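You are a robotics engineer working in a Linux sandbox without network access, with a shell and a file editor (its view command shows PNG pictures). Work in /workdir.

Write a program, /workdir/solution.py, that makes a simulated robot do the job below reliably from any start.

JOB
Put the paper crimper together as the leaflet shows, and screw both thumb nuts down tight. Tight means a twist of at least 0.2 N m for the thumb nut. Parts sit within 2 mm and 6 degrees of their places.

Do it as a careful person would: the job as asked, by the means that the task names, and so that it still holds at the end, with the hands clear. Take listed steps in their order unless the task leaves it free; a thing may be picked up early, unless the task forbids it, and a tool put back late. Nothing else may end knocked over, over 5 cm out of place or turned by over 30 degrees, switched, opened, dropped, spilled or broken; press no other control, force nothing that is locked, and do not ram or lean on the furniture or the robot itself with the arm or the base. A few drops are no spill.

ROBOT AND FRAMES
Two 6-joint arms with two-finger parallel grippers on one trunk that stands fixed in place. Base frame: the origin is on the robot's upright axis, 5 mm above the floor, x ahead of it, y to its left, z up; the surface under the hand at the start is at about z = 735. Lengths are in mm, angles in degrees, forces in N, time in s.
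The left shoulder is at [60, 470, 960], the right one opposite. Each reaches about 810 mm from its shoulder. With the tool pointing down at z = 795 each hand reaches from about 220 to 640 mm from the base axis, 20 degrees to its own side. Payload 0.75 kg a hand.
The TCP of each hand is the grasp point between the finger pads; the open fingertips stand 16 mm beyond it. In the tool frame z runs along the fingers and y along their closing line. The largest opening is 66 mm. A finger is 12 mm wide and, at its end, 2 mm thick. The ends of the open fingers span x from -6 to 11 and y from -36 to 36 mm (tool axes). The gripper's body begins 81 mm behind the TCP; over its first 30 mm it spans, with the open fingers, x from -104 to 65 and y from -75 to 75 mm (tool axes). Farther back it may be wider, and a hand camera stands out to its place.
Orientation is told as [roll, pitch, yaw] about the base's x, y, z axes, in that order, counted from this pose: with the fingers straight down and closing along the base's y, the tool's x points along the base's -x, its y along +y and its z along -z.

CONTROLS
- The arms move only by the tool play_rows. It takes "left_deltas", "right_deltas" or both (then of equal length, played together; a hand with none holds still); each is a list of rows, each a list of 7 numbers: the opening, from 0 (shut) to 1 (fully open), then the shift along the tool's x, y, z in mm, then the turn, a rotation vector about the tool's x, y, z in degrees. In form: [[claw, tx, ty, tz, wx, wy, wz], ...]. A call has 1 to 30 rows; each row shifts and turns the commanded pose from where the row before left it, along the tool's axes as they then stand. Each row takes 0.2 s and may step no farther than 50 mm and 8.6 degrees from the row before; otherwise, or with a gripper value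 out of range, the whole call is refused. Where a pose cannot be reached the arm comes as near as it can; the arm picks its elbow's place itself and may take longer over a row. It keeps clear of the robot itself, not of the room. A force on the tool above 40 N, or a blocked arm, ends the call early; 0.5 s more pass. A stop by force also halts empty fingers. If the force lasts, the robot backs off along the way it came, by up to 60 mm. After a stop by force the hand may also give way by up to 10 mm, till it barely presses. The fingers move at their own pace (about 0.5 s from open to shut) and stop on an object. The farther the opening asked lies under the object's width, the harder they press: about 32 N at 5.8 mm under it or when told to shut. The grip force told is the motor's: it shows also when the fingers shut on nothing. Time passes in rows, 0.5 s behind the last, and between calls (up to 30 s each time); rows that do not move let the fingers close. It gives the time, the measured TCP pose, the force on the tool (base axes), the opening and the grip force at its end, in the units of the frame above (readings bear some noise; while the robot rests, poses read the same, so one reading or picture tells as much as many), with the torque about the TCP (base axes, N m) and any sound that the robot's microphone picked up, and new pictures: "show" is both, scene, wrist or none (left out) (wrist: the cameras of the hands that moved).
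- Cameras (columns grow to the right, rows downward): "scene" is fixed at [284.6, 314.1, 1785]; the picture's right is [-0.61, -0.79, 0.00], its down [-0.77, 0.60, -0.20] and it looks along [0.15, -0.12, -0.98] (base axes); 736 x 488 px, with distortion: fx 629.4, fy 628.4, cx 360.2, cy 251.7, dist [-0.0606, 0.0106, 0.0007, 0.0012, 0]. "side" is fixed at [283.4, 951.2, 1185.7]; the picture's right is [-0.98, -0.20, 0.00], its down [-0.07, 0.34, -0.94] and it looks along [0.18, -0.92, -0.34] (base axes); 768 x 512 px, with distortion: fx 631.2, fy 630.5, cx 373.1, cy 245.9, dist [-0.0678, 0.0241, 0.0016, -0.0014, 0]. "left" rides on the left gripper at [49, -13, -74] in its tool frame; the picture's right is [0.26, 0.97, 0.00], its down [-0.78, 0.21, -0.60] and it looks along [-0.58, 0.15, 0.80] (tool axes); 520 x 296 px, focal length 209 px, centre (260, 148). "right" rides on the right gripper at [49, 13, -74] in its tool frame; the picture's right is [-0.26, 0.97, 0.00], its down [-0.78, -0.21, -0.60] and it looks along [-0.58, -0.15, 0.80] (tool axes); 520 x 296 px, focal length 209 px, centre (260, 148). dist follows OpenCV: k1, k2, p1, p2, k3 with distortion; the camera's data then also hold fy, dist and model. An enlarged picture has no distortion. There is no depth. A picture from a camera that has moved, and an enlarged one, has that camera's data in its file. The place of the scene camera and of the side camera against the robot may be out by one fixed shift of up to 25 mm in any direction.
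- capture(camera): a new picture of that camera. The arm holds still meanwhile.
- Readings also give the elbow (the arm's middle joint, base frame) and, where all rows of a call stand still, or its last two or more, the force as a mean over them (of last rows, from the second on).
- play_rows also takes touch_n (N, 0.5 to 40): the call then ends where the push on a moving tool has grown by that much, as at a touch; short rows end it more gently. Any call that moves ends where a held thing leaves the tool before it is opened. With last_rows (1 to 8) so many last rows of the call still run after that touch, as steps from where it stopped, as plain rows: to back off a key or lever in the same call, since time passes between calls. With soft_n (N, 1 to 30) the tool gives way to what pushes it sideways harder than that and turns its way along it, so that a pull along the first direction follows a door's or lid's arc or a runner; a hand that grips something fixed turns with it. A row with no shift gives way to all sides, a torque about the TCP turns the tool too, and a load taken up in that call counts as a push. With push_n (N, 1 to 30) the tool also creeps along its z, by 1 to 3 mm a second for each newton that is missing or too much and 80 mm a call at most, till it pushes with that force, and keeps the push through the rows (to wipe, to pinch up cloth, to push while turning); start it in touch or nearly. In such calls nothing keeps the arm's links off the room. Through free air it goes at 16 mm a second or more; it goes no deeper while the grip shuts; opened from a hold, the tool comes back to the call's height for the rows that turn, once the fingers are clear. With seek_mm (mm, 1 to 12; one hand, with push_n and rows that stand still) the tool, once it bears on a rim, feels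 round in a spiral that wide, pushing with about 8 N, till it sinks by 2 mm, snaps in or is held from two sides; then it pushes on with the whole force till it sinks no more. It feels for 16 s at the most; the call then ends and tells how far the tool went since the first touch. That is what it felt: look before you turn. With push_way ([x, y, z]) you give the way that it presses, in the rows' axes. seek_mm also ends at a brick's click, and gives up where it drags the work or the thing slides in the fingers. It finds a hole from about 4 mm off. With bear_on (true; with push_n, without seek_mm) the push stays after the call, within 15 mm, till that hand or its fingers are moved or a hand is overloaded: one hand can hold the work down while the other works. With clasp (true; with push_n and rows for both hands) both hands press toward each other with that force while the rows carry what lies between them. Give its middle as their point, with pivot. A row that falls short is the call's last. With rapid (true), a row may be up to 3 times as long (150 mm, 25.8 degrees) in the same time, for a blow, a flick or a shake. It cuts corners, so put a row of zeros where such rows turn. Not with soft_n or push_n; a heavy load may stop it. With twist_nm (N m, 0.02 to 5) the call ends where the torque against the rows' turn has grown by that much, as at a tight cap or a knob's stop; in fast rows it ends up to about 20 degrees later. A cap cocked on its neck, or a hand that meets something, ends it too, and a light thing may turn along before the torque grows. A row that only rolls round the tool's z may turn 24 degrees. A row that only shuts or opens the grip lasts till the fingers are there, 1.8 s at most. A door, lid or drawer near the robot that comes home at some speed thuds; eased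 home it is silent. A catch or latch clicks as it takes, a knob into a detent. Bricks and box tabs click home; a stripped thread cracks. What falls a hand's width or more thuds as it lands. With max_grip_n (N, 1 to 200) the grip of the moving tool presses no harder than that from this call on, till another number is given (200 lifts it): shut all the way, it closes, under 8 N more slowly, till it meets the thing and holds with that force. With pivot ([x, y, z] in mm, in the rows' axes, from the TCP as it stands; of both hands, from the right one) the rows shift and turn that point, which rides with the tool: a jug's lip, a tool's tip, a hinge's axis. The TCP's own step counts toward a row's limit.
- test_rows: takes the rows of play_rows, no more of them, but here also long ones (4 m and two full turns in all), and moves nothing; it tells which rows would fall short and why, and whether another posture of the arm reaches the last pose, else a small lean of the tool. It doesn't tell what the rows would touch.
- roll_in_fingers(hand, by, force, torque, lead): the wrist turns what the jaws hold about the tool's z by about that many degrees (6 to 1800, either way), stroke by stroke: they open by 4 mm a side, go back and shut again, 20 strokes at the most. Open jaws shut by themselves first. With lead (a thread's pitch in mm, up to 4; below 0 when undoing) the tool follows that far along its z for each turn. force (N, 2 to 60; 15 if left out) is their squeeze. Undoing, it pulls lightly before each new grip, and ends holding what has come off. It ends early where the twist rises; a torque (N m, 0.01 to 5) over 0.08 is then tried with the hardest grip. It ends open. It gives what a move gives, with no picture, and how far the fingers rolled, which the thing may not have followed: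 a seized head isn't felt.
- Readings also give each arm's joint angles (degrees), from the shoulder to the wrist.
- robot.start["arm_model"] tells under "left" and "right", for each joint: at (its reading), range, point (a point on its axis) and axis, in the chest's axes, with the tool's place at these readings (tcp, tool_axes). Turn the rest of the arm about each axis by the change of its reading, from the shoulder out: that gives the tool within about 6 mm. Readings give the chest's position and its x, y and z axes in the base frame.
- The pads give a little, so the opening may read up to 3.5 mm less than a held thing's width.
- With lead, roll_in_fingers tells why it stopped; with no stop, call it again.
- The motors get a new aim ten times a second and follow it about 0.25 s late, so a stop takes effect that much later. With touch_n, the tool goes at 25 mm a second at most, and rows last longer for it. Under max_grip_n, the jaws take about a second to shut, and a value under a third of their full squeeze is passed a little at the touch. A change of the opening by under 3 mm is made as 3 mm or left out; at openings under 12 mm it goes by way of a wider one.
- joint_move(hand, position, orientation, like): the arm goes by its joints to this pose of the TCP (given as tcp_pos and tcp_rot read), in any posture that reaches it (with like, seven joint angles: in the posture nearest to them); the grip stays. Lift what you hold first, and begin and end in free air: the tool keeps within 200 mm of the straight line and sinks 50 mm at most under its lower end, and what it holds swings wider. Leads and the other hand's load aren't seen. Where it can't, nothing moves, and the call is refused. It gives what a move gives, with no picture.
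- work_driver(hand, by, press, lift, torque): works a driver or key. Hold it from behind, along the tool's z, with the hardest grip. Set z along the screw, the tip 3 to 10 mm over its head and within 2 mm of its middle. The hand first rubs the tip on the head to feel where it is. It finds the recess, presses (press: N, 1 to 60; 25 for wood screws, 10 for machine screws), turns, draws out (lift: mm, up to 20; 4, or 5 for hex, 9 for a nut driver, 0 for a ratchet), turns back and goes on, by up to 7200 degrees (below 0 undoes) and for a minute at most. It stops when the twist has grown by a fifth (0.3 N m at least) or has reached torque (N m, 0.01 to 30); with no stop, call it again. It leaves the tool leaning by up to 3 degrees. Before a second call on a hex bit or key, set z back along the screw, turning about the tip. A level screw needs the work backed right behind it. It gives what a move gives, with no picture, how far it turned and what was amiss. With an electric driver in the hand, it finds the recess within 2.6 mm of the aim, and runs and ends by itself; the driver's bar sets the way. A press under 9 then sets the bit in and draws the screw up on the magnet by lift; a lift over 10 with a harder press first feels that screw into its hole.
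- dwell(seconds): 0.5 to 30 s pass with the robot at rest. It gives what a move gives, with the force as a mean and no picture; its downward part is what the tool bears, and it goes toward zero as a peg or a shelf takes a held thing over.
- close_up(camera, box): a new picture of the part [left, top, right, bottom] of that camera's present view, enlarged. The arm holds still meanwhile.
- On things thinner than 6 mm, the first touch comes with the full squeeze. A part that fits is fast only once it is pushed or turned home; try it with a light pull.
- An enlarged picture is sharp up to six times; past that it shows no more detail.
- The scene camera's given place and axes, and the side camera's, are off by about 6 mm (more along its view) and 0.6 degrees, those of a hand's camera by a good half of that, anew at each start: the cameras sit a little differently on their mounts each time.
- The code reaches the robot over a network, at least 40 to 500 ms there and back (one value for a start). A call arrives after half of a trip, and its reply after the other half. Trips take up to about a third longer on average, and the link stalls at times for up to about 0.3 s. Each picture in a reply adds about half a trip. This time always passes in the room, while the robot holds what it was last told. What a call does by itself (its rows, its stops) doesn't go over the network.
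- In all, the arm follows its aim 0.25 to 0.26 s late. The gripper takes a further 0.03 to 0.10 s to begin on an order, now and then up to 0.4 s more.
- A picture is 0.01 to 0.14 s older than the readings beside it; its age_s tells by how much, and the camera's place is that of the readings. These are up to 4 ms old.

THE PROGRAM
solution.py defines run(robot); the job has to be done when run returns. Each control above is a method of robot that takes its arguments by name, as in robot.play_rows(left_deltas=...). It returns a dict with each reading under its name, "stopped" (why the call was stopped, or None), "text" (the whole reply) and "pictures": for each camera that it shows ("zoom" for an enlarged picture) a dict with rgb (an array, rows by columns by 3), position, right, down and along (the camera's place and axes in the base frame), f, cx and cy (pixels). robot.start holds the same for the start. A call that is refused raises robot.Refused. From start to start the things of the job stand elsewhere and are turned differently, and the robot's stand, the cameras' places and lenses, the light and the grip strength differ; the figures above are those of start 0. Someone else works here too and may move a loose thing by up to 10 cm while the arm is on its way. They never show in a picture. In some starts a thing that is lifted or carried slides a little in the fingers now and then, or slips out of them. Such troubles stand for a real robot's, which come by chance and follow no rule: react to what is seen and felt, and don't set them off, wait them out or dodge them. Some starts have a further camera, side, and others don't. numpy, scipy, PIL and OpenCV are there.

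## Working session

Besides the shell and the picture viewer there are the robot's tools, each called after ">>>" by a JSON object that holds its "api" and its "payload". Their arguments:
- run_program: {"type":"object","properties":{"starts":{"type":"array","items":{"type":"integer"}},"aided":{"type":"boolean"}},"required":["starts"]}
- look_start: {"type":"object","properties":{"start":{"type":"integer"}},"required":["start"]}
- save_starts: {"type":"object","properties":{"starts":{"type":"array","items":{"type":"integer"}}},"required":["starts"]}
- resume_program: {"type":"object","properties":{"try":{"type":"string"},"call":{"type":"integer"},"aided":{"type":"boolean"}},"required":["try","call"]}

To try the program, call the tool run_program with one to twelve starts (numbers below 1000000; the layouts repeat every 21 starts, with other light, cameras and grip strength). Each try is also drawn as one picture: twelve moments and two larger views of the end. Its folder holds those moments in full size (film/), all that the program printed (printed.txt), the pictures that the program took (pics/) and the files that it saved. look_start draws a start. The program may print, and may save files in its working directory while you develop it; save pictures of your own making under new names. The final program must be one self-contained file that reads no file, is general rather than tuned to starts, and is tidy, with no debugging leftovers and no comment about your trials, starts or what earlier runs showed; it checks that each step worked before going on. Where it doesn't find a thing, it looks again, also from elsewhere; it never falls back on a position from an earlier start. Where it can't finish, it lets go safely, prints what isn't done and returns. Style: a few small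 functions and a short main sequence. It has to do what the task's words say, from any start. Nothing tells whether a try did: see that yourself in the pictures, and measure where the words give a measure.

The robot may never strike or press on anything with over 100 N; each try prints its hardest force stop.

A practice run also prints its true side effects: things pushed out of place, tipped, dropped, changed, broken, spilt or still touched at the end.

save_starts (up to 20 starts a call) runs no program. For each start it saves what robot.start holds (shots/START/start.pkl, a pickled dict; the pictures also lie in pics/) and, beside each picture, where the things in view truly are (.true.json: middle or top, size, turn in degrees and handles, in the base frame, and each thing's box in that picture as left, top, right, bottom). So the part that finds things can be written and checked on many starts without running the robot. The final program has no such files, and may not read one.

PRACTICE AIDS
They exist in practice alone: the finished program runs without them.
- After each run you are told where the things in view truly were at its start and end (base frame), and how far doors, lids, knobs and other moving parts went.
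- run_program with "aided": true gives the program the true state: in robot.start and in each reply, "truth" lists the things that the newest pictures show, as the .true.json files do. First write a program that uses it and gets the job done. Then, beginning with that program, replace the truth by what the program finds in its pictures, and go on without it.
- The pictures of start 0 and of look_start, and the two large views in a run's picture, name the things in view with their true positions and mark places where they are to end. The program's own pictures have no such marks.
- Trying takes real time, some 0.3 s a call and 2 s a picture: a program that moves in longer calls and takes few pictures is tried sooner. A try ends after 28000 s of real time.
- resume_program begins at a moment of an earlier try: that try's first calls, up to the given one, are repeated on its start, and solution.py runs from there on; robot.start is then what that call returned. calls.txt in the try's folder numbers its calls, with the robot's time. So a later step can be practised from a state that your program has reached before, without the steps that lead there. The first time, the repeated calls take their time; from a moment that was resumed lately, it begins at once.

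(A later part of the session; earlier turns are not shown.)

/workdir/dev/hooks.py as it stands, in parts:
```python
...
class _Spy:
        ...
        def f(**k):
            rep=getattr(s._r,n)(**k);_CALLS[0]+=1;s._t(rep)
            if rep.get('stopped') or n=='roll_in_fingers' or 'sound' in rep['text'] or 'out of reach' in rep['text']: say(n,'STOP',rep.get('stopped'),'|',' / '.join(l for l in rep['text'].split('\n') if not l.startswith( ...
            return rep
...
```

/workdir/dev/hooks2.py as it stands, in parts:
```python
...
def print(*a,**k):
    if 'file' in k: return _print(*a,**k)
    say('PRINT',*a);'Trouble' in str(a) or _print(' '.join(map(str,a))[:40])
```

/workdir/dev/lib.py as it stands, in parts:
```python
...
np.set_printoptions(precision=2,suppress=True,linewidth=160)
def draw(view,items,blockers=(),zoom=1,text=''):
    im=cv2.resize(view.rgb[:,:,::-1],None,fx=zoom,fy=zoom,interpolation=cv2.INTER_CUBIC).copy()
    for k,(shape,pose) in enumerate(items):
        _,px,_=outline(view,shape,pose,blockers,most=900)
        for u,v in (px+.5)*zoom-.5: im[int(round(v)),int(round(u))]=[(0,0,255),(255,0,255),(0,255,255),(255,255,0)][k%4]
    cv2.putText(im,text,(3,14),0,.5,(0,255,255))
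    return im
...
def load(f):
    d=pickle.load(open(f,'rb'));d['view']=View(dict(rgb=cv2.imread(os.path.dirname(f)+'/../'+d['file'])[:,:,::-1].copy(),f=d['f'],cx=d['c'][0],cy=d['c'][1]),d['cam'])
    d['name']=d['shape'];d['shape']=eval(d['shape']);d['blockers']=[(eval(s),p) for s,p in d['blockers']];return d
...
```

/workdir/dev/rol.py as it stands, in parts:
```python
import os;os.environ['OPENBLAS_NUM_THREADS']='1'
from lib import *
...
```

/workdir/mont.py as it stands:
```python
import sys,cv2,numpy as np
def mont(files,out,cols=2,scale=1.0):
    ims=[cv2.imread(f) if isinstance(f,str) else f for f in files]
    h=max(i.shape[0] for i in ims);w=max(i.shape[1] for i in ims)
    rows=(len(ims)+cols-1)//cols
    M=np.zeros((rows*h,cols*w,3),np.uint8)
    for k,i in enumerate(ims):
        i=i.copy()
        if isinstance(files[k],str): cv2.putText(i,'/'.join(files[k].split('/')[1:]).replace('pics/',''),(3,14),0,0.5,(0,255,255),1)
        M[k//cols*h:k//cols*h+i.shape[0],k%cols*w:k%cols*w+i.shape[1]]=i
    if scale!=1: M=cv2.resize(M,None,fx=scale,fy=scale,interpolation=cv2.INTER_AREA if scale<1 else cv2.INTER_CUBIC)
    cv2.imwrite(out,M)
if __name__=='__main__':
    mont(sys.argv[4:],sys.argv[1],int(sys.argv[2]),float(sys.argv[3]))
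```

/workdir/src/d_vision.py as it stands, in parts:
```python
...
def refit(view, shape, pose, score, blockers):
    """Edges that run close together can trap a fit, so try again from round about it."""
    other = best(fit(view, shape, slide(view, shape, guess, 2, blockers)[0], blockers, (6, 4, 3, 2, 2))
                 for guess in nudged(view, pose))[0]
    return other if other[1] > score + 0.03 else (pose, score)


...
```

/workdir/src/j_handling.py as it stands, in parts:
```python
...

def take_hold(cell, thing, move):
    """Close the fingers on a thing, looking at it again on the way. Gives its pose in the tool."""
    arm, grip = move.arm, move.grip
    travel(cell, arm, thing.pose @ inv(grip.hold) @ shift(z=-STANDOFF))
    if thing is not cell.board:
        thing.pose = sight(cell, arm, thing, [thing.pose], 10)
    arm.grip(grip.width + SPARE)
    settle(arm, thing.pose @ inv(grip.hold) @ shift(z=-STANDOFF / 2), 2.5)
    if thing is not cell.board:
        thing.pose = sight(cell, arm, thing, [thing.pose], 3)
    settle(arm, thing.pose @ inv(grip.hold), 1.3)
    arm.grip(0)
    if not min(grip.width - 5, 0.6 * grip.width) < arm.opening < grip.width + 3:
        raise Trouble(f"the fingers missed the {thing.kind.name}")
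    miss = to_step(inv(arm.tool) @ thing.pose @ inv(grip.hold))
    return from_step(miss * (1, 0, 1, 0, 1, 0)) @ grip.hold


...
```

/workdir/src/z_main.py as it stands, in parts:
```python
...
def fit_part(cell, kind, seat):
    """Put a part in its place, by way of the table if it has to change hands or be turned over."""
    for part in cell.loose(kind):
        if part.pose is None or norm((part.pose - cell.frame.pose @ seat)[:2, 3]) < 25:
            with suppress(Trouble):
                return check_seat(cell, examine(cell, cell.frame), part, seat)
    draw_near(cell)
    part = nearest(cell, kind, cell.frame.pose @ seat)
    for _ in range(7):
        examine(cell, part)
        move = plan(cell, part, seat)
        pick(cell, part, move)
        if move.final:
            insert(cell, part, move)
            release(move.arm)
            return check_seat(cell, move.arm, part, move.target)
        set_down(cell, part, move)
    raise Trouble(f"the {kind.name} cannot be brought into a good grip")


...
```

```bash
cd /workdir/dev; cat > q.py <<'E'
import os;os.environ['OPENBLAS_NUM_THREADS']='1'
from lib import *
from multiprocessing import Pool
from collections import Counter
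cv2.setNumThreads(1)
def job(f):
    d=pickle.load(open(f,'rb'));by=d['by'].split('<')[-1]
    if not(by in('examine','take_hold','check_seat') and len(d['guesses'])==1 and .29<d['score']<.52): return
    d=load(f);v,S,B=d['view'],d['shape'],d['blockers'];p,s=refit(v,S,d['pose'],d['score'],B)
    return f[14:-11].replace('_start','_').replace('/dbg/',':'),by,round(d['score'],2),round(s,2),(p-d['pose'])[:3,3],round(np.degrees(p[2,0]-d['pose'][2,0]))
R=[r for r in Pool(2).map(job,sorted(glob.glob('/workdir/runs/0[345]*/dbg/*ROLLER.pkl')),16) if r];print(Counter(r[1] for r in R))
for r in R:
    if r[3]>r[2]: print(*r)
E
python q.py
```

```text
Counter({'take_hold': 127, 'examine': 74, 'check_seat': 9})
031_107:063_DRIVE examine 0.5 0.53 [-0.1   0.04  0.  ] 0
031_110:066_DRIVE take_hold 0.49 0.58 [-1.56  1.79  3.08] 0
032_112:092_DRIVE take_hold 0.47 0.57 [-1.68  2.3   3.58] 0
032_112:093_DRIVE take_hold 0.44 0.62 [-1.23  2.28  2.89] 0
032_112:115_UPPER take_hold 0.49 0.62 [-1.31  0.72  3.74] 0
032_113:119_DRIVE take_hold 0.43 0.49 [-2.79 -2.44  3.72] 0
032_113:120_DRIVE take_hold 0.49 0.57 [-4.85 -4.73  6.22] 0
032_113:123_DRIVE examine 0.45 0.5 [-1.44 -0.12 -0.  ] 0
032_113:139_UPPER examine 0.46 0.54 [-2.29  2.99  5.08] 0
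032_113:141_UPPER take_hold 0.51 0.62 [-1.17 -2.01  4.05] 0
032_114:069_DRIVE examine 0.44 0.55 [-2.21  0.03 -0.  ] 0
032_116:090_DRIVE take_hold 0.5 0.58 [-1.06 -2.35  3.3 ] 0
032_116:093_DRIVE examine 0.44 0.48 [-1.87  0.11 -0.  ] 0
032_116:108_DRIVE check_seat 0.51 0.59 [-0.52  3.4   4.18] 0
032_117:087_DRIVE take_hold 0.5 0.61 [-1.03  1.9   2.73] 0
032_117:090_DRIVE examine 0.46 0.53 [-2.12  0.03  0.  ] 0
032_118:134_DRIVE check_seat 0.5 0.6 [-1.19  2.84  4.35] 0
032_121:126_DRIVE take_hold 0.45 0.51 [0.23 2.3  4.05] 0
034_123:088_DRIVE examine 0.39 0.46 [-2.23 -0.16 -0.  ] 0
034_127:119_DRIVE examine 0.46 0.5 [-2.47 -0.19 -0.  ] 0
034_129:070_DRIVE take_hold 0.46 0.52 [-1.44  0.41  3.58] 0
034_131:065_DRIVE take_hold 0.43 0.5 [-1.9   2.5   3.65] 0
034_131:066_DRIVE take_hold 0.43 0.57 [-1.84  2.29  2.98] 0
034_131:088_UPPER take_hold 0.45 0.55 [-1.59  0.93  3.89] 0
034_138:093_DRIVE examine 0.47 0.55 [-2.09  0.02 -0.  ] 0
043_1019:117_DRIVE examine 0.44 0.48 [-2.08 -0.52 -0.  ] 0
043_1025:115_DRIVE examine 0.51 0.54 [-0.23  0.11  0.  ] 0
043_1032:073_DRIVE take_hold 0.45 0.5 [-2.05  1.42  4.32] 0
043_1032:074_DRIVE take_hold 0.46 0.51 [-1.21  0.1   3.53] 0
043_1032:089_UPPER take_hold 0.49 0.56 [-0.72  0.36  4.59] 0
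043_156:116_DRIVE take_hold 0.51 0.61 [-1.13  2.28  3.2 ] 0
043_156:155_DRIVE examine 0.45 0.57 [-2.07  0.1  -0.  ] 0
044_1041:120_DRIVE examine 0.44 0.54 [-2.14 -0.26 -0.  ] 0
044_147:115_DRIVE take_hold 0.48 0.52 [ 0.06 -0.02  0.  ] 0
044_147:116_DRIVE take_hold 0.46 0.51 [ 0.06 -0.03  0.  ] 0
044_147:128_DRIVE check_seat 0.52 0.6 [-0.64  3.66  4.38] 0
044_302:137_DRIVE examine 0.38 0.42 [-2.33 -0.19 -0.  ] 0
044_302:152_DRIVE check_seat 0.5 0.63 [-1.85  3.04  4.11] 0
044_306:124_DRIVE check_seat 0.51 0.57 [ 0.13 -0.78  0.  ] 0
044_306:127_UPPER take_hold 0.49 0.56 [-1.57  0.44  4.45] 0
044_306:128_UPPER take_hold 0.5 0.61 [-1.07  0.54  3.69] 0
044_307:133_DRIVE take_hold 0.51 0.59 [-1.17 -2.    3.11] 0
044_308:137_DRIVE take_hold 0.5 0.55 [ 1.47  2.26 -3.1 ] 0
044_308:140_DRIVE examine 0.48 0.55 [-1.93 -0.01 -0.  ] 0
045_311:203_DRIVE examine 0.4 0.47 [-2.4  -0.45 -0.  ] 0
045_313:176_DRIVE check_seat 0.51 0.59 [-0.14  3.03  4.34] 0
045_315:206_UPPER take_hold 0.51 0.57 [-1.23  0.57  3.46] 0
045_316:195_DRIVE examine 0.43 0.47 [ 0.61 -0.06 -0.  ] 0
045_320:125_DRIVE take_hold 0.5 0.55 [0.   0.01 0.  ] 0
045_321:178_DRIVE check_seat 0.5 0.66 [0.15 3.73 4.03] 0
050_317:182_UPPER examine 0.31 0.36 [-2.06 -0.44  0.  ] 0
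050_317:184_UPPER take_hold 0.44 0.48 [-0.04  1.14 -0.  ] -5
050_317:185_UPPER take_hold 0.42 0.47 [-0.8   1.12 -0.  ] -5
050_317:197_UPPER check_seat 0.52 0.55 [-0.06 -1.27  4.3 ] 0
050_318:160_UPPER examine 0.47 0.57 [ 0.3  -0.87  0.  ] 5
050_318:162_UPPER take_hold 0.44 0.54 [-0.99  0.72  4.87] 0
050_318:163_UPPER take_hold 0.47 0.6 [-0.75  0.77  4.11] 0
050_322:187_DRIVE take_hold 0.51 0.54 [ 0.61 -0.41  0.  ] 0
050_322:188_DRIVE take_hold 0.49 0.6 [-1.57  4.14  2.91] 0
050_323:543_DRIVE take_hold 0.33 0.39 [ 0.61  2.12 -3.51] 0
050_323:544_DRIVE take_hold 0.3 0.35 [ 0.06  3.23 -2.74] 0
050_323:547_DRIVE examine 0.4 0.43 [ 2.4  -3.33 -6.07] 0
050_323:565_UPPER take_hold 0.38 0.55 [ 0.73  1.56 -4.39] 0
050_323:566_UPPER take_hold 0.39 0.49 [ 0.52  1.36 -3.67] 0
050_326:168_DRIVE take_hold 0.5 0.53 [0.   0.01 0.  ] 0
050_326:169_DRIVE take_hold 0.5 0.56 [-1.07 -2.18  2.98] 0
050_326:172_DRIVE examine 0.41 0.47 [ 2.16 -0.63 -0.  ] 0
050_331:243_DRIVE take_hold 0.47 0.51 [ 0.42 -0.36  0.  ] 0
050_331:259_UPPER take_hold 0.52 0.56 [-1.44  0.82  3.92] 0
051_325:061_DRIVE take_hold 0.39 0.43 [ 1.48 -1.62 -3.64] 0
```

```bash
cd /workdir && wc -l src/*.py && cat src/d_vision.py
```

```text
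   74 src/a_geometry.py
  100 src/b_shapes.py
   79 src/c_models.py
  172 src/d_vision.py
  130 src/e_arm.py
  103 src/f_kinds.py
  148 src/g_cell.py
  153 src/h_travel.py
  217 src/i_plan.py
   89 src/j_handling.py
  143 src/k_assembly.py
  138 src/z_main.py
 1546 total
# ---------------------------------------------------------------- pictures and edge fitting

class View:
    """A picture without distortion and the pose of its camera."""

    def __init__(self, picture, pose):
        self.rgb, self.pose, self.f = picture["rgb"], pose, picture["f"]
        self.centre = np.array([picture["cx"], picture["cy"]]) - 0.5
        self.size = np.array(self.rgb.shape[1::-1])
        self.slopes = {}

    def project(self, points):
        local = apply(inv(self.pose), points)
        return self.centre + self.f * local[..., :2] / np.maximum(local[..., 2:], 1.0)

    def contains(self, pixels, margin=3):
        return ((pixels > margin) & (pixels < self.size - 1 - margin)).all(-1)

    def contrast(self, pixels, normals, blur, shiny):
        """The relative change of colour across the normals at rows of pixels; on shiny things, mostly of hue."""
        if (blur, shiny) not in self.slopes:
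            smooth = cv2.GaussianBlur(self.rgb.astype(np.float32), (0, 0), blur)
            if shiny:
                grey = smooth.mean(2, keepdims=True) + 12
                smooth = 30 * ((smooth + 12) / grey) ** 2 * grey ** 0.3
            level = cv2.GaussianBlur(smooth, (0, 0), 4 * blur + 4) + 25
            self.slopes[blur, shiny] = [cv2.Sobel(smooth, -1, *order) * (0.3 * (blur + 0.5)) / level
                                        for order in ((1, 0), (0, 1))]
        gx, gy = (cv2.remap(g, pixels.astype(np.float32), None, cv2.INTER_LINEAR) for g in self.slopes[blur, shiny])
        nx, ny = normals.T[:, :, None, None].astype(np.float32)
        return np.maximum(norm(gx * nx + gy * ny, axis=-1) - norm(gx * ny - gy * nx, axis=-1), 0)


def outline(view, shape, pose, blockers=(), most=500):
    """The shape's visible edge points, with their pixels and their normals in the picture."""
    eye = view.pose[:3, 3]
    points, tangents = shape.edges_seen(apply(inv(pose), eye))
    world = apply(pose, points)
    pixels = view.project(world)
    keep = view.contains(pixels)
    for other, other_pose in blockers:
        keep[keep] = ~other.hides(apply(inv(other_pose), world[keep]), apply(inv(other_pose), eye))
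    index = np.flatnonzero(keep)
    index = index[np.linspace(0, len(index) - 1, min(most, len(index))).astype(int)]
    along = unit(view.project(apply(pose, points[index] + 0.1 * tangents[index])) - pixels[index])
    return points[index], pixels[index], along[:, ::-1] * (1, -1)


def share_in_view(view, shape, pose, blockers):
    whole = len(shape.edges_seen(apply(inv(pose), view.pose[:3, 3]))[0])
    return len(outline(view, shape, pose, blockers, whole)[0]) / max(whole, 1)


def nearest_edges(view, pixels, normals, reach, shiny):
    """For each pixel, the offset along its normal to the likeliest edge, and that edge's weight."""
    blur = 0.8 if reach < 8 else 1.6
    offsets = np.linspace(-reach - 1, reach + 1, 2 * int((reach + 1) / (0.6 * blur)) + 1)
    profile = view.contrast(pixels[:, None] + offsets[:, None] * normals[:, None], normals, blur, shiny)
    before, peak, after = profile[:, :-2], profile[:, 1:-1], profile[:, 2:]
    weight = peak ** 2 / (peak ** 2 + 0.05 ** 2) * ((peak >= before) & (peak > after))
    top = np.arange(len(pixels)), (weight * peak ** 0.3 * np.exp(-(offsets[1:-1] / reach) ** 2)).argmax(1)
    beside = (after - before)[top] / (2 * (2 * peak - before - after)[top] + 1e-9)
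    return offsets[1:-1][top[1]] + np.clip(beside, -0.5, 0.5) * (offsets[1] - offsets[0]), weight[top]


def edge_terms(view, shape, pose, blockers, reach):
    """Linear equations for a small step of the pose that brings its edges onto those of the picture."""
    points, pixels, normals = outline(view, shape, pose, blockers)
    if len(points) < 8:
        return np.zeros((0, 6)), np.zeros(0), np.zeros(0)
    relative = inv(view.pose) @ pose
    local = apply(relative, points)
    pull = np.c_[normals, -(normals * local[:, :2]).sum(1) / local[:, 2]] * view.f / local[:, 2:]
    pull = pull @ relative[:3, :3]
    return np.c_[pull, np.radians(np.cross(points, pull))], *nearest_edges(view, pixels, normals, reach, shape.shiny)


def fit(view, shape, guess, blockers=(), reaches=(12, 8, 5, 3, 2, 2), slack=(10, 10), plane=LEVEL):
    """Refine a pose that may be off by slack (mm, degrees). Gives it with the share of its edges found.

    Reflections would lead the fit of a shiny shape astray, so that one only moves in the given plane.
    """
    pose, score = guess, 0.0
    freedom = np.repeat(slack, 3) * ((1, 1, 0.001, 0.001, 0.001, 1) if shape.shiny else 1)
    scaled = np.kron(np.eye(2), (inv(plane) @ guess)[:3, :3]) / freedom[:, None]
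    prior = scaled.T @ scaled
    grain = max(1.0, shape.rough * view.f / norm((guess - view.pose)[:3, 3]))
    for reach in np.add(reaches, 2 * grain - 2):
        slope, offset, weight = edge_terms(view, shape, pose, blockers, reach)
        if len(offset) < 20:
            return guess, 0.0
        step, drift = np.zeros(6), to_step(inv(guess) @ pose)
        for spread in reach * np.array([0.8, 0.5, 0.35, 0.25, 0.25]):
            trust = weight / (1 + ((offset - slope @ step) / spread) ** 2) ** 2 / (2 * reach) ** 2
            step = np.linalg.solve(slope.T * trust @ slope + prior, slope.T * trust @ offset - prior @ drift)
        pose = pose @ from_step(step)
        score = np.mean(weight * np.exp(-((offset - slope @ step) / grain) ** 2 / 2))
    return pose, score


def slide(view, shape, pose, span, blockers=(), plane=LEVEL):
    """Shift a pose in a plane, by span mm at most, to where its edges match best."""
    points, pixels, normals = outline(view, shape, pose, blockers, most=120)
    if len(points) < 8:
        return pose, 0.0
    axes = plane[:3, :2].T
    rates = np.stack([view.project(apply(pose, points) + axis) - pixels for axis in axes], axis=1)
    scale = norm(rates, axis=2).mean(0).max()
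    line = np.linspace(-span, span, 2 * int(min(span * scale / 2.5, 20)) + 3)
    moves = np.array(list(product(line, line)))
    contrast = view.contrast(pixels[:, None] + moves @ rates, normals, 1.6 if span * scale < 60 else 3.0, shape.shiny)
    likeness = (contrast / (contrast + 0.08)).mean(0)
    return shift(*moves[likeness.argmax()] @ axes) @ pose, likeness.max()


def best(scored, count=1):
    return sorted(scored, key=lambda item: -item[1])[:count]


def fullest(view, shape, fits, blockers):
    """The fit that accounts for the most edges: an attitude that shows few of them gets a good score too cheaply."""
    return max(fits, key=lambda each: (each[1] - 0.35) * len(outline(view, shape, each[0], blockers, np.inf)[0]))


def match(view, shape, guesses, span, blockers=(), slack=(10, 10), plane=LEVEL):
    """The best fit from several rough poses."""
    rough = best((slide(view, shape, guess, span, blockers, plane) for guess in guesses), 3 + len(guesses) // 6)
    fits = [fit(view, shape, pose, blockers, (16, 12, 8, 5, 3, 2, 2), slack, plane) for pose, _ in rough]
    return fullest(view, shape, fits, blockers)


def nudged(view, pose):
    """The pose, and the same a little nearer, farther and turned."""
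    return ([shift(*share * (view.pose - pose)[:3, 3]) @ pose for share in (0, -0.04, 0.04, 0.08)]
            + [pose @ turn(*by * axis) for axis, by in product(np.eye(3), (-5, 5))])


def refit(view, shape, pose, score, blockers):
    """Edges that run close together can trap a fit, so try again from round about it."""
    other = best(fit(view, shape, slide(view, shape, guess, 2, blockers)[0], blockers, (6, 4, 3, 2, 2))
                 for guess in nudged(view, pose))[0]
    return other if other[1] > score + 0.03 else (pose, score)


class Camera:
    """A fixed camera, or one that rides on an arm."""

    def __init__(self, robot, name, arm=None):
        self.robot, self.name, self.arm, self.plain = robot, name, arm, robot.start["pictures"][name]
        pose = shift(*self.plain["position"])
        axes = np.c_[self.plain["right"], self.plain["down"], self.plain["along"]]
        pose[:3, :3] = Rotation.from_matrix(axes).as_matrix()
        self.mount = inv(arm.tool) @ pose if arm else pose

    @property
    def pose(self):
        return self.arm.tool @ self.mount if self.arm else self.mount

    @property
    def fingers(self):
        return fingers(self.arm.tool, self.arm.opening) if self.arm else []

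    def look(self, points, margin=0.0):
        """An enlarged picture of the points, with margin mm around them."""
        whole = View(self.plain, self.pose)
        around = box((-margin, margin), (-margin, margin), [0]) @ whole.pose[:3, :3].T
        pixels = whole.project(np.reshape(points, (-1, 1, 3)) + around)
        low, high = (np.clip(edge(pixels, axis=(0, 1)), 0, whole.size) for edge in (np.min, np.max))
        size = whole.size * max(*(high - low) / whole.size, 1 / 6)
        corner = np.clip((low + high - size) / 2, 0, whole.size - size)
        reply = self.robot.close_up(camera=self.name, box=np.r_[corner, corner + size].round().astype(int).tolist())
        return View(reply["pictures"]["zoom"], whole.pose)
```

```bash
cd /workdir && cat src/h_travel.py src/j_handling.py
```

```text
# ---------------------------------------------------------------- getting about

WRIST_HEIGHT, WRIST_REACH = 385.0, 555.0


def above(cell, arm, pose):
    """The pose lifted to where the hand clears everything in any attitude."""
    wrist = arm.wrist(pose)
    inward = wrist[:2] * min(WRIST_REACH / norm(wrist[:2]) - 1, 0)
    return shift(*inward, max(cell.table + WRIST_HEIGHT - arm.shoulder[2] - wrist[2], 0)) @ pose


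def rise(cell, arm):
    high = above(cell, arm, arm.tool)
    if high[2, 3] - arm.tool[2, 3] > 25:
        arm.line(high, pace=20)


def park(cell, *arms):
    for arm in arms:
        place = above(cell, arm, shift(*arm.shoulder + (240, 45 * (arm is cell.left), 0)) @ DOWN)
        if norm((place - arm.tool)[:3, 3]) > 40:
            rise(cell, arm)
            arm.jump(place)


def travel(cell, arm, goal):
    park(cell, cell.right if arm is cell.left else cell.left)
    rise(cell, arm)
    arm.jump(above(cell, arm, goal))
    arm.line(goal, pace=20)


def hand(tool, opening):
    return fingers(tool, opening) + [(HAND_BODY, tool)]


def clearance(cell, solids, *but):
    """How far some solids are from the robot's trunk, the things and the table, whose height is known best."""
    over_table = min(lowest(*solid) for solid in solids) - cell.table
    return min(3 * over_table, gap(solids, cell.solids(*but) + [(TRUNK, LEVEL)]))


def viewpoints(cell, arm, point, distance):
    """Poses of the open hand from which its camera sees a point between the fingers, the most upright first."""
    sight = arm.camera.mount[:3, 3] + distance * unit(TIP - arm.camera.mount[:3, 3])
    toward = shift(*point) @ turn(z=heading(point - arm.shoulder))
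    for lean, roll, yaw in product((0, -15, 15, -30, -45), (0, 15, -15), (0, 30, -30, 60, -60, 90, -90)):
        tool = toward @ turn(roll, lean) @ turn(z=yaw) @ DOWN @ inv(shift(*sight))
        if arm.reaches(tool, above(cell, arm, tool)) and clearance(cell, hand(tool, FULL_OPENING)) > 14:
            yield tool


def sight(cell, arm, thing, guesses, span, in_doubt=False):
    """Measure a thing's pose with a hand's camera, starting from the likeliest guess."""
    shape, blockers = thing.kind.shape, cell.blockers(arm, thing)
    plane = arm.tool @ turn(x=90) if thing is arm.load else LEVEL
    view = arm.camera.look(apply(guesses[0], shape.corners), span + 4)
    pose, score = match(view, shape, guesses[:1], span, blockers, plane=plane)
    if len(guesses) > 1:
        move, span = (shift(*(pose - guesses[0])[:3, 3]), 8) if score > thing.kind.likely else (LEVEL, span)
        other = match(view, shape, [move @ guess for guess in guesses[1:]], span, blockers, plane=plane)
        pose, score = fullest(view, shape, [(pose, score + 0.02), other], blockers)
    if thing.kind.likely < score < 0.8 and not shape.shiny:
        pose, score = refit(view, shape, pose, score, blockers)
    if score < thing.kind.likely * (1.2 if in_doubt else 1):
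        raise Trouble(f"the {thing.kind.name} is not where it was expected")
    return pose


# ---------------------------------------------------------------- measuring the robot's own errors

def calibrate_camera(arm):
    """Find how the hand's camera sits from the dark outline of the open fingers."""
    tips = Shape([shape.bodies[0] + pose[:3, 3] for shape, pose in fingers(LEVEL, arm.opening)], 0.5)
    tips.sharp[:] = False
    for depths in (range(-21, 22, 3), [0]):
        view = arm.camera.look(apply(arm.tool, box([0], (-45, 45), (0, 16))), 8)
        grey = view.rgb.mean(2)
        dark, light = np.percentile(grey, (2, 70))
        view.rgb = np.dstack([255 * np.clip((grey - dark) / (light - dark), 0.25, 0.7)] * 3)
        guesses = [slide(view, tips, shift(*depth * view.pose[:3, 2]) @ arm.tool, 14, plane=view.pose)[0]
                   for depth in depths]
        pose, score = best(fit(view, tips, guess, reaches=(30, 20, 12, 8, 5, 3, 2, 2), slack=(8, 0.4))
                           for guess in [arm.tool] + guesses)[0]
        if score < 0.65:
            raise Trouble(f"the {arm.name} camera does not make out its fingers")
        arm.camera.mount = inv(pose) @ view.pose


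def sightings(cell, arm, thing, count):
    """Measure a thing from unlike postures. Gives the joint readings, each with the thing's pose in the tool."""
    middle = apply(thing.pose, np.mean(thing.kind.shape.bounds, axis=0))
    poses = [tool for distance in (220, 270) for tool in viewpoints(cell, arm, middle, distance)
             if tool[2, 3] > cell.table + 165]
    postures, used, found = [arm.joints_for(tool) * (2, 1, 1, 1, 1, 0.4) for tool in poses], [], []
    while len(found) < count and len(used) < min(2 * count, len(poses)):
        k = np.argmax([min((norm(q - other) for other in used), default=0) for q in postures])
        used.append(postures[k])
        travel(cell, arm, poses[k])
        view = arm.camera.look(apply(thing.pose, thing.kind.shape.corners), 35)
        pose = levelled(thing.pose)
        for span in (50, 12):
            pose, score = match(view, thing.kind.shape, nudged(view, pose), span, arm.camera.fingers, (30, 10))
        if score > 0.6:
            found.append((arm, arm.joints, thing, inv(arm.tool) @ pose))
    if len(found) < 2:
        raise Trouble(f"the {arm.name} camera does not make out the {thing.kind.name}")
    return found


def calibrate_arms(cell, marks):
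    """Find the joints' errors and the table's height from views of two level things, and with them their poses."""
    seen = (sightings(cell, cell.right, marks[1], 5) + sightings(cell, cell.left, marks[1], 3)
            + sightings(cell, cell.left, marks[0], 4))
    rough = {mark: levelled(mark.pose) for mark in marks}
    spread = np.r_[np.tile([1, 1, 1, 2.5, 2.5, 1.5, 0.4, 0.4], 2), [100] * 8]

    def adopt(x):
        cell.left.errors, cell.right.errors = x[:8], x[8:16]
        return {mark: rough[mark] @ shift(*move[:3]) @ turn(z=move[3])
                for mark, move in zip(marks, x[16:].reshape(2, 4))}

    def misfit(x):
        poses = adopt(x)
        return np.concatenate([to_step(inv(arm.pose_at(q)) @ poses[mark] @ inv(held)) * (1, 1, 1, 5, 5, 5)
                               for arm, q, mark, held in seen] + [x / spread])

    result = least_squares(misfit, np.zeros(24), loss="soft_l1", f_scale=2)
    if np.percentile(abs(result.fun), 90) > 5:
        adopt(np.zeros(24))
        raise Trouble("the views do not agree")
    for mark, pose in adopt(result.x).items():
        mark.pose = pose
    cell.table = cell.frame.pose[2, 3]


def calibrate_scene(cell, marks):
    """Find the scene camera's place from its view of things that the hands have measured."""
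    eye, corners, seen = cell.scene.mount, box((-55, 55), (-27, 27), [0]), []
    for mark in marks:
        view = cell.scene.look(apply(mark.pose, mark.kind.shape.corners), 55)
        pose, score = match(view, mark.kind.shape, [mark.pose], 55, slack=(35, 2))
        if score < mark.kind.likely:
            raise Trouble(f"the scene camera does not make out the {mark.kind.name}")
        seen.append(apply(inv(eye) @ pose, corners))

    def misfit(x):
        due = np.array([apply(inv(eye @ from_step(x)) @ mark.pose, corners) for mark in marks])
        return np.r_[1000 * (unit(seen) - unit(due)).ravel(), (seen - due)[..., 2].ravel() / 15,
                     x / np.repeat([15, 0.6], 3)]

    cell.scene.mount = eye @ from_step(least_squares(misfit, np.zeros(6)).x)
# ---------------------------------------------------------------- taking and placing things

def examine(cell, thing):
    """Measure how a loose thing lies with a hand's camera, from elsewhere after each miss. Gives that arm."""
    kind, middle = thing.kind, apply(thing.pose, np.mean(thing.kind.shape.bounds, axis=0))
    rank = 1 + cell.misses_at(thing.pose)
    for distance in max(170, 70 + kind.patch[0]) + np.array([0, 50, 100]):
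        if views := [((arm, tool), -tool[2, 2] + 0.15 * (arm is cell.left)) for arm in cell.arms
                     for tool in list(islice(viewpoints(cell, arm, middle, distance), rank))[-1:]]:
            break
    else:
        raise Trouble(f"the {kind.name} is out of reach")
    (arm, tool), _ = best(views)[0]
    travel(cell, arm, tool)
    others = kind.rests if kind.small else [turn(z=yaw) @ thing.pose for yaw in (-8, -4, 4, 8)]
    guesses = [placed(attitude, thing.pose[:3, 3]) for attitude in [thing.pose] + others]
    cell.empty_spots.append(thing.pose[:2, 3])
    thing.pose = sight(cell, arm, thing, guesses, 20, in_doubt=True)
    cell.empty_spots.pop()
    if kind.small:      # it cannot lie sunk in what bears it
        thing.pose = shift(z=np.clip((cell.landed(thing, thing.pose) - thing.pose)[2, 3], 0, 4)) @ thing.pose
    return arm


def check_hold(cell, arm, span=2):
    """Measure how the part sits in the fingers, in which it may have slid or tipped."""
    guesses = [arm.tool @ shift(*TIP) @ turn(y=tip) @ shift(*-TIP) @ arm.hold for tip in (0, -10, 10, -22, 22)]
    arm.hold = inv(arm.tool) @ sight(cell, arm, arm.load, guesses, span)


def settle(arm, goal, within):
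    """Bring the tool to a goal, as closely as its joints allow."""
    arm.line(goal, pace=8)
    for _ in range(5):
        if norm((goal - arm.tool)[:3, 3] * (1, 1, 0.8)) > within:
            arm.come_again(goal)


def take_hold(cell, thing, move):
    """Close the fingers on a thing, looking at it again on the way. Gives its pose in the tool."""
    arm, grip = move.arm, move.grip
    travel(cell, arm, thing.pose @ inv(grip.hold) @ shift(z=-STANDOFF))
    if thing is not cell.board:
        thing.pose = sight(cell, arm, thing, [thing.pose], 10)
    arm.grip(grip.width + SPARE)
    settle(arm, thing.pose @ inv(grip.hold) @ shift(z=-STANDOFF / 2), 2.5)
    if thing is not cell.board:
        thing.pose = sight(cell, arm, thing, [thing.pose], 3)
    settle(arm, thing.pose @ inv(grip.hold), 1.3)
    arm.grip(0)
    if not min(grip.width - 5, 0.6 * grip.width) < arm.opening < grip.width + 3:
        raise Trouble(f"the fingers missed the {thing.kind.name}")
    miss = to_step(inv(arm.tool) @ thing.pose @ inv(grip.hold))
    return from_step(miss * (1, 0, 1, 0, 1, 0)) @ grip.hold


def pick(cell, part, move):
    arm = move.arm
    arm.hold, arm.load, part.pose = take_hold(cell, part, move), part, None
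    arm.line(shift(z=50) @ arm.tool, pace=8)


def release(arm):
    if arm.load:
        arm.load.pose, arm.load = arm.tool @ arm.hold, None
    arm.grip(arm.opening + 9)
    arm.line(arm.tool @ shift(z=-STANDOFF / 2), pace=8)
    arm.grip(FULL_OPENING)


def set_down(cell, part, move):
    arm = move.arm
    travel(cell, arm, shift(z=25) @ move.target @ inv(arm.hold))
    with suppress(Trouble):
        check_hold(cell, arm, 5)
    arm.line(shift(z=-1) @ move.target @ inv(arm.hold), pace=4)
    release(arm)
    part.pose = cell.landed(part, part.pose)


def drag(cell, thing, way):
    """Slide the frame or the board over the table by one of its posts."""
    examine(cell, thing)
    for move in slides(cell, thing, way):
        take_hold(cell, thing, move)
        move.arm.line(move.target @ inv(move.grip.hold), pace=4)
        thing.pose = move.target
        return release(move.arm)
    raise Trouble(f"no hand can slide the {thing.kind.name}")
```

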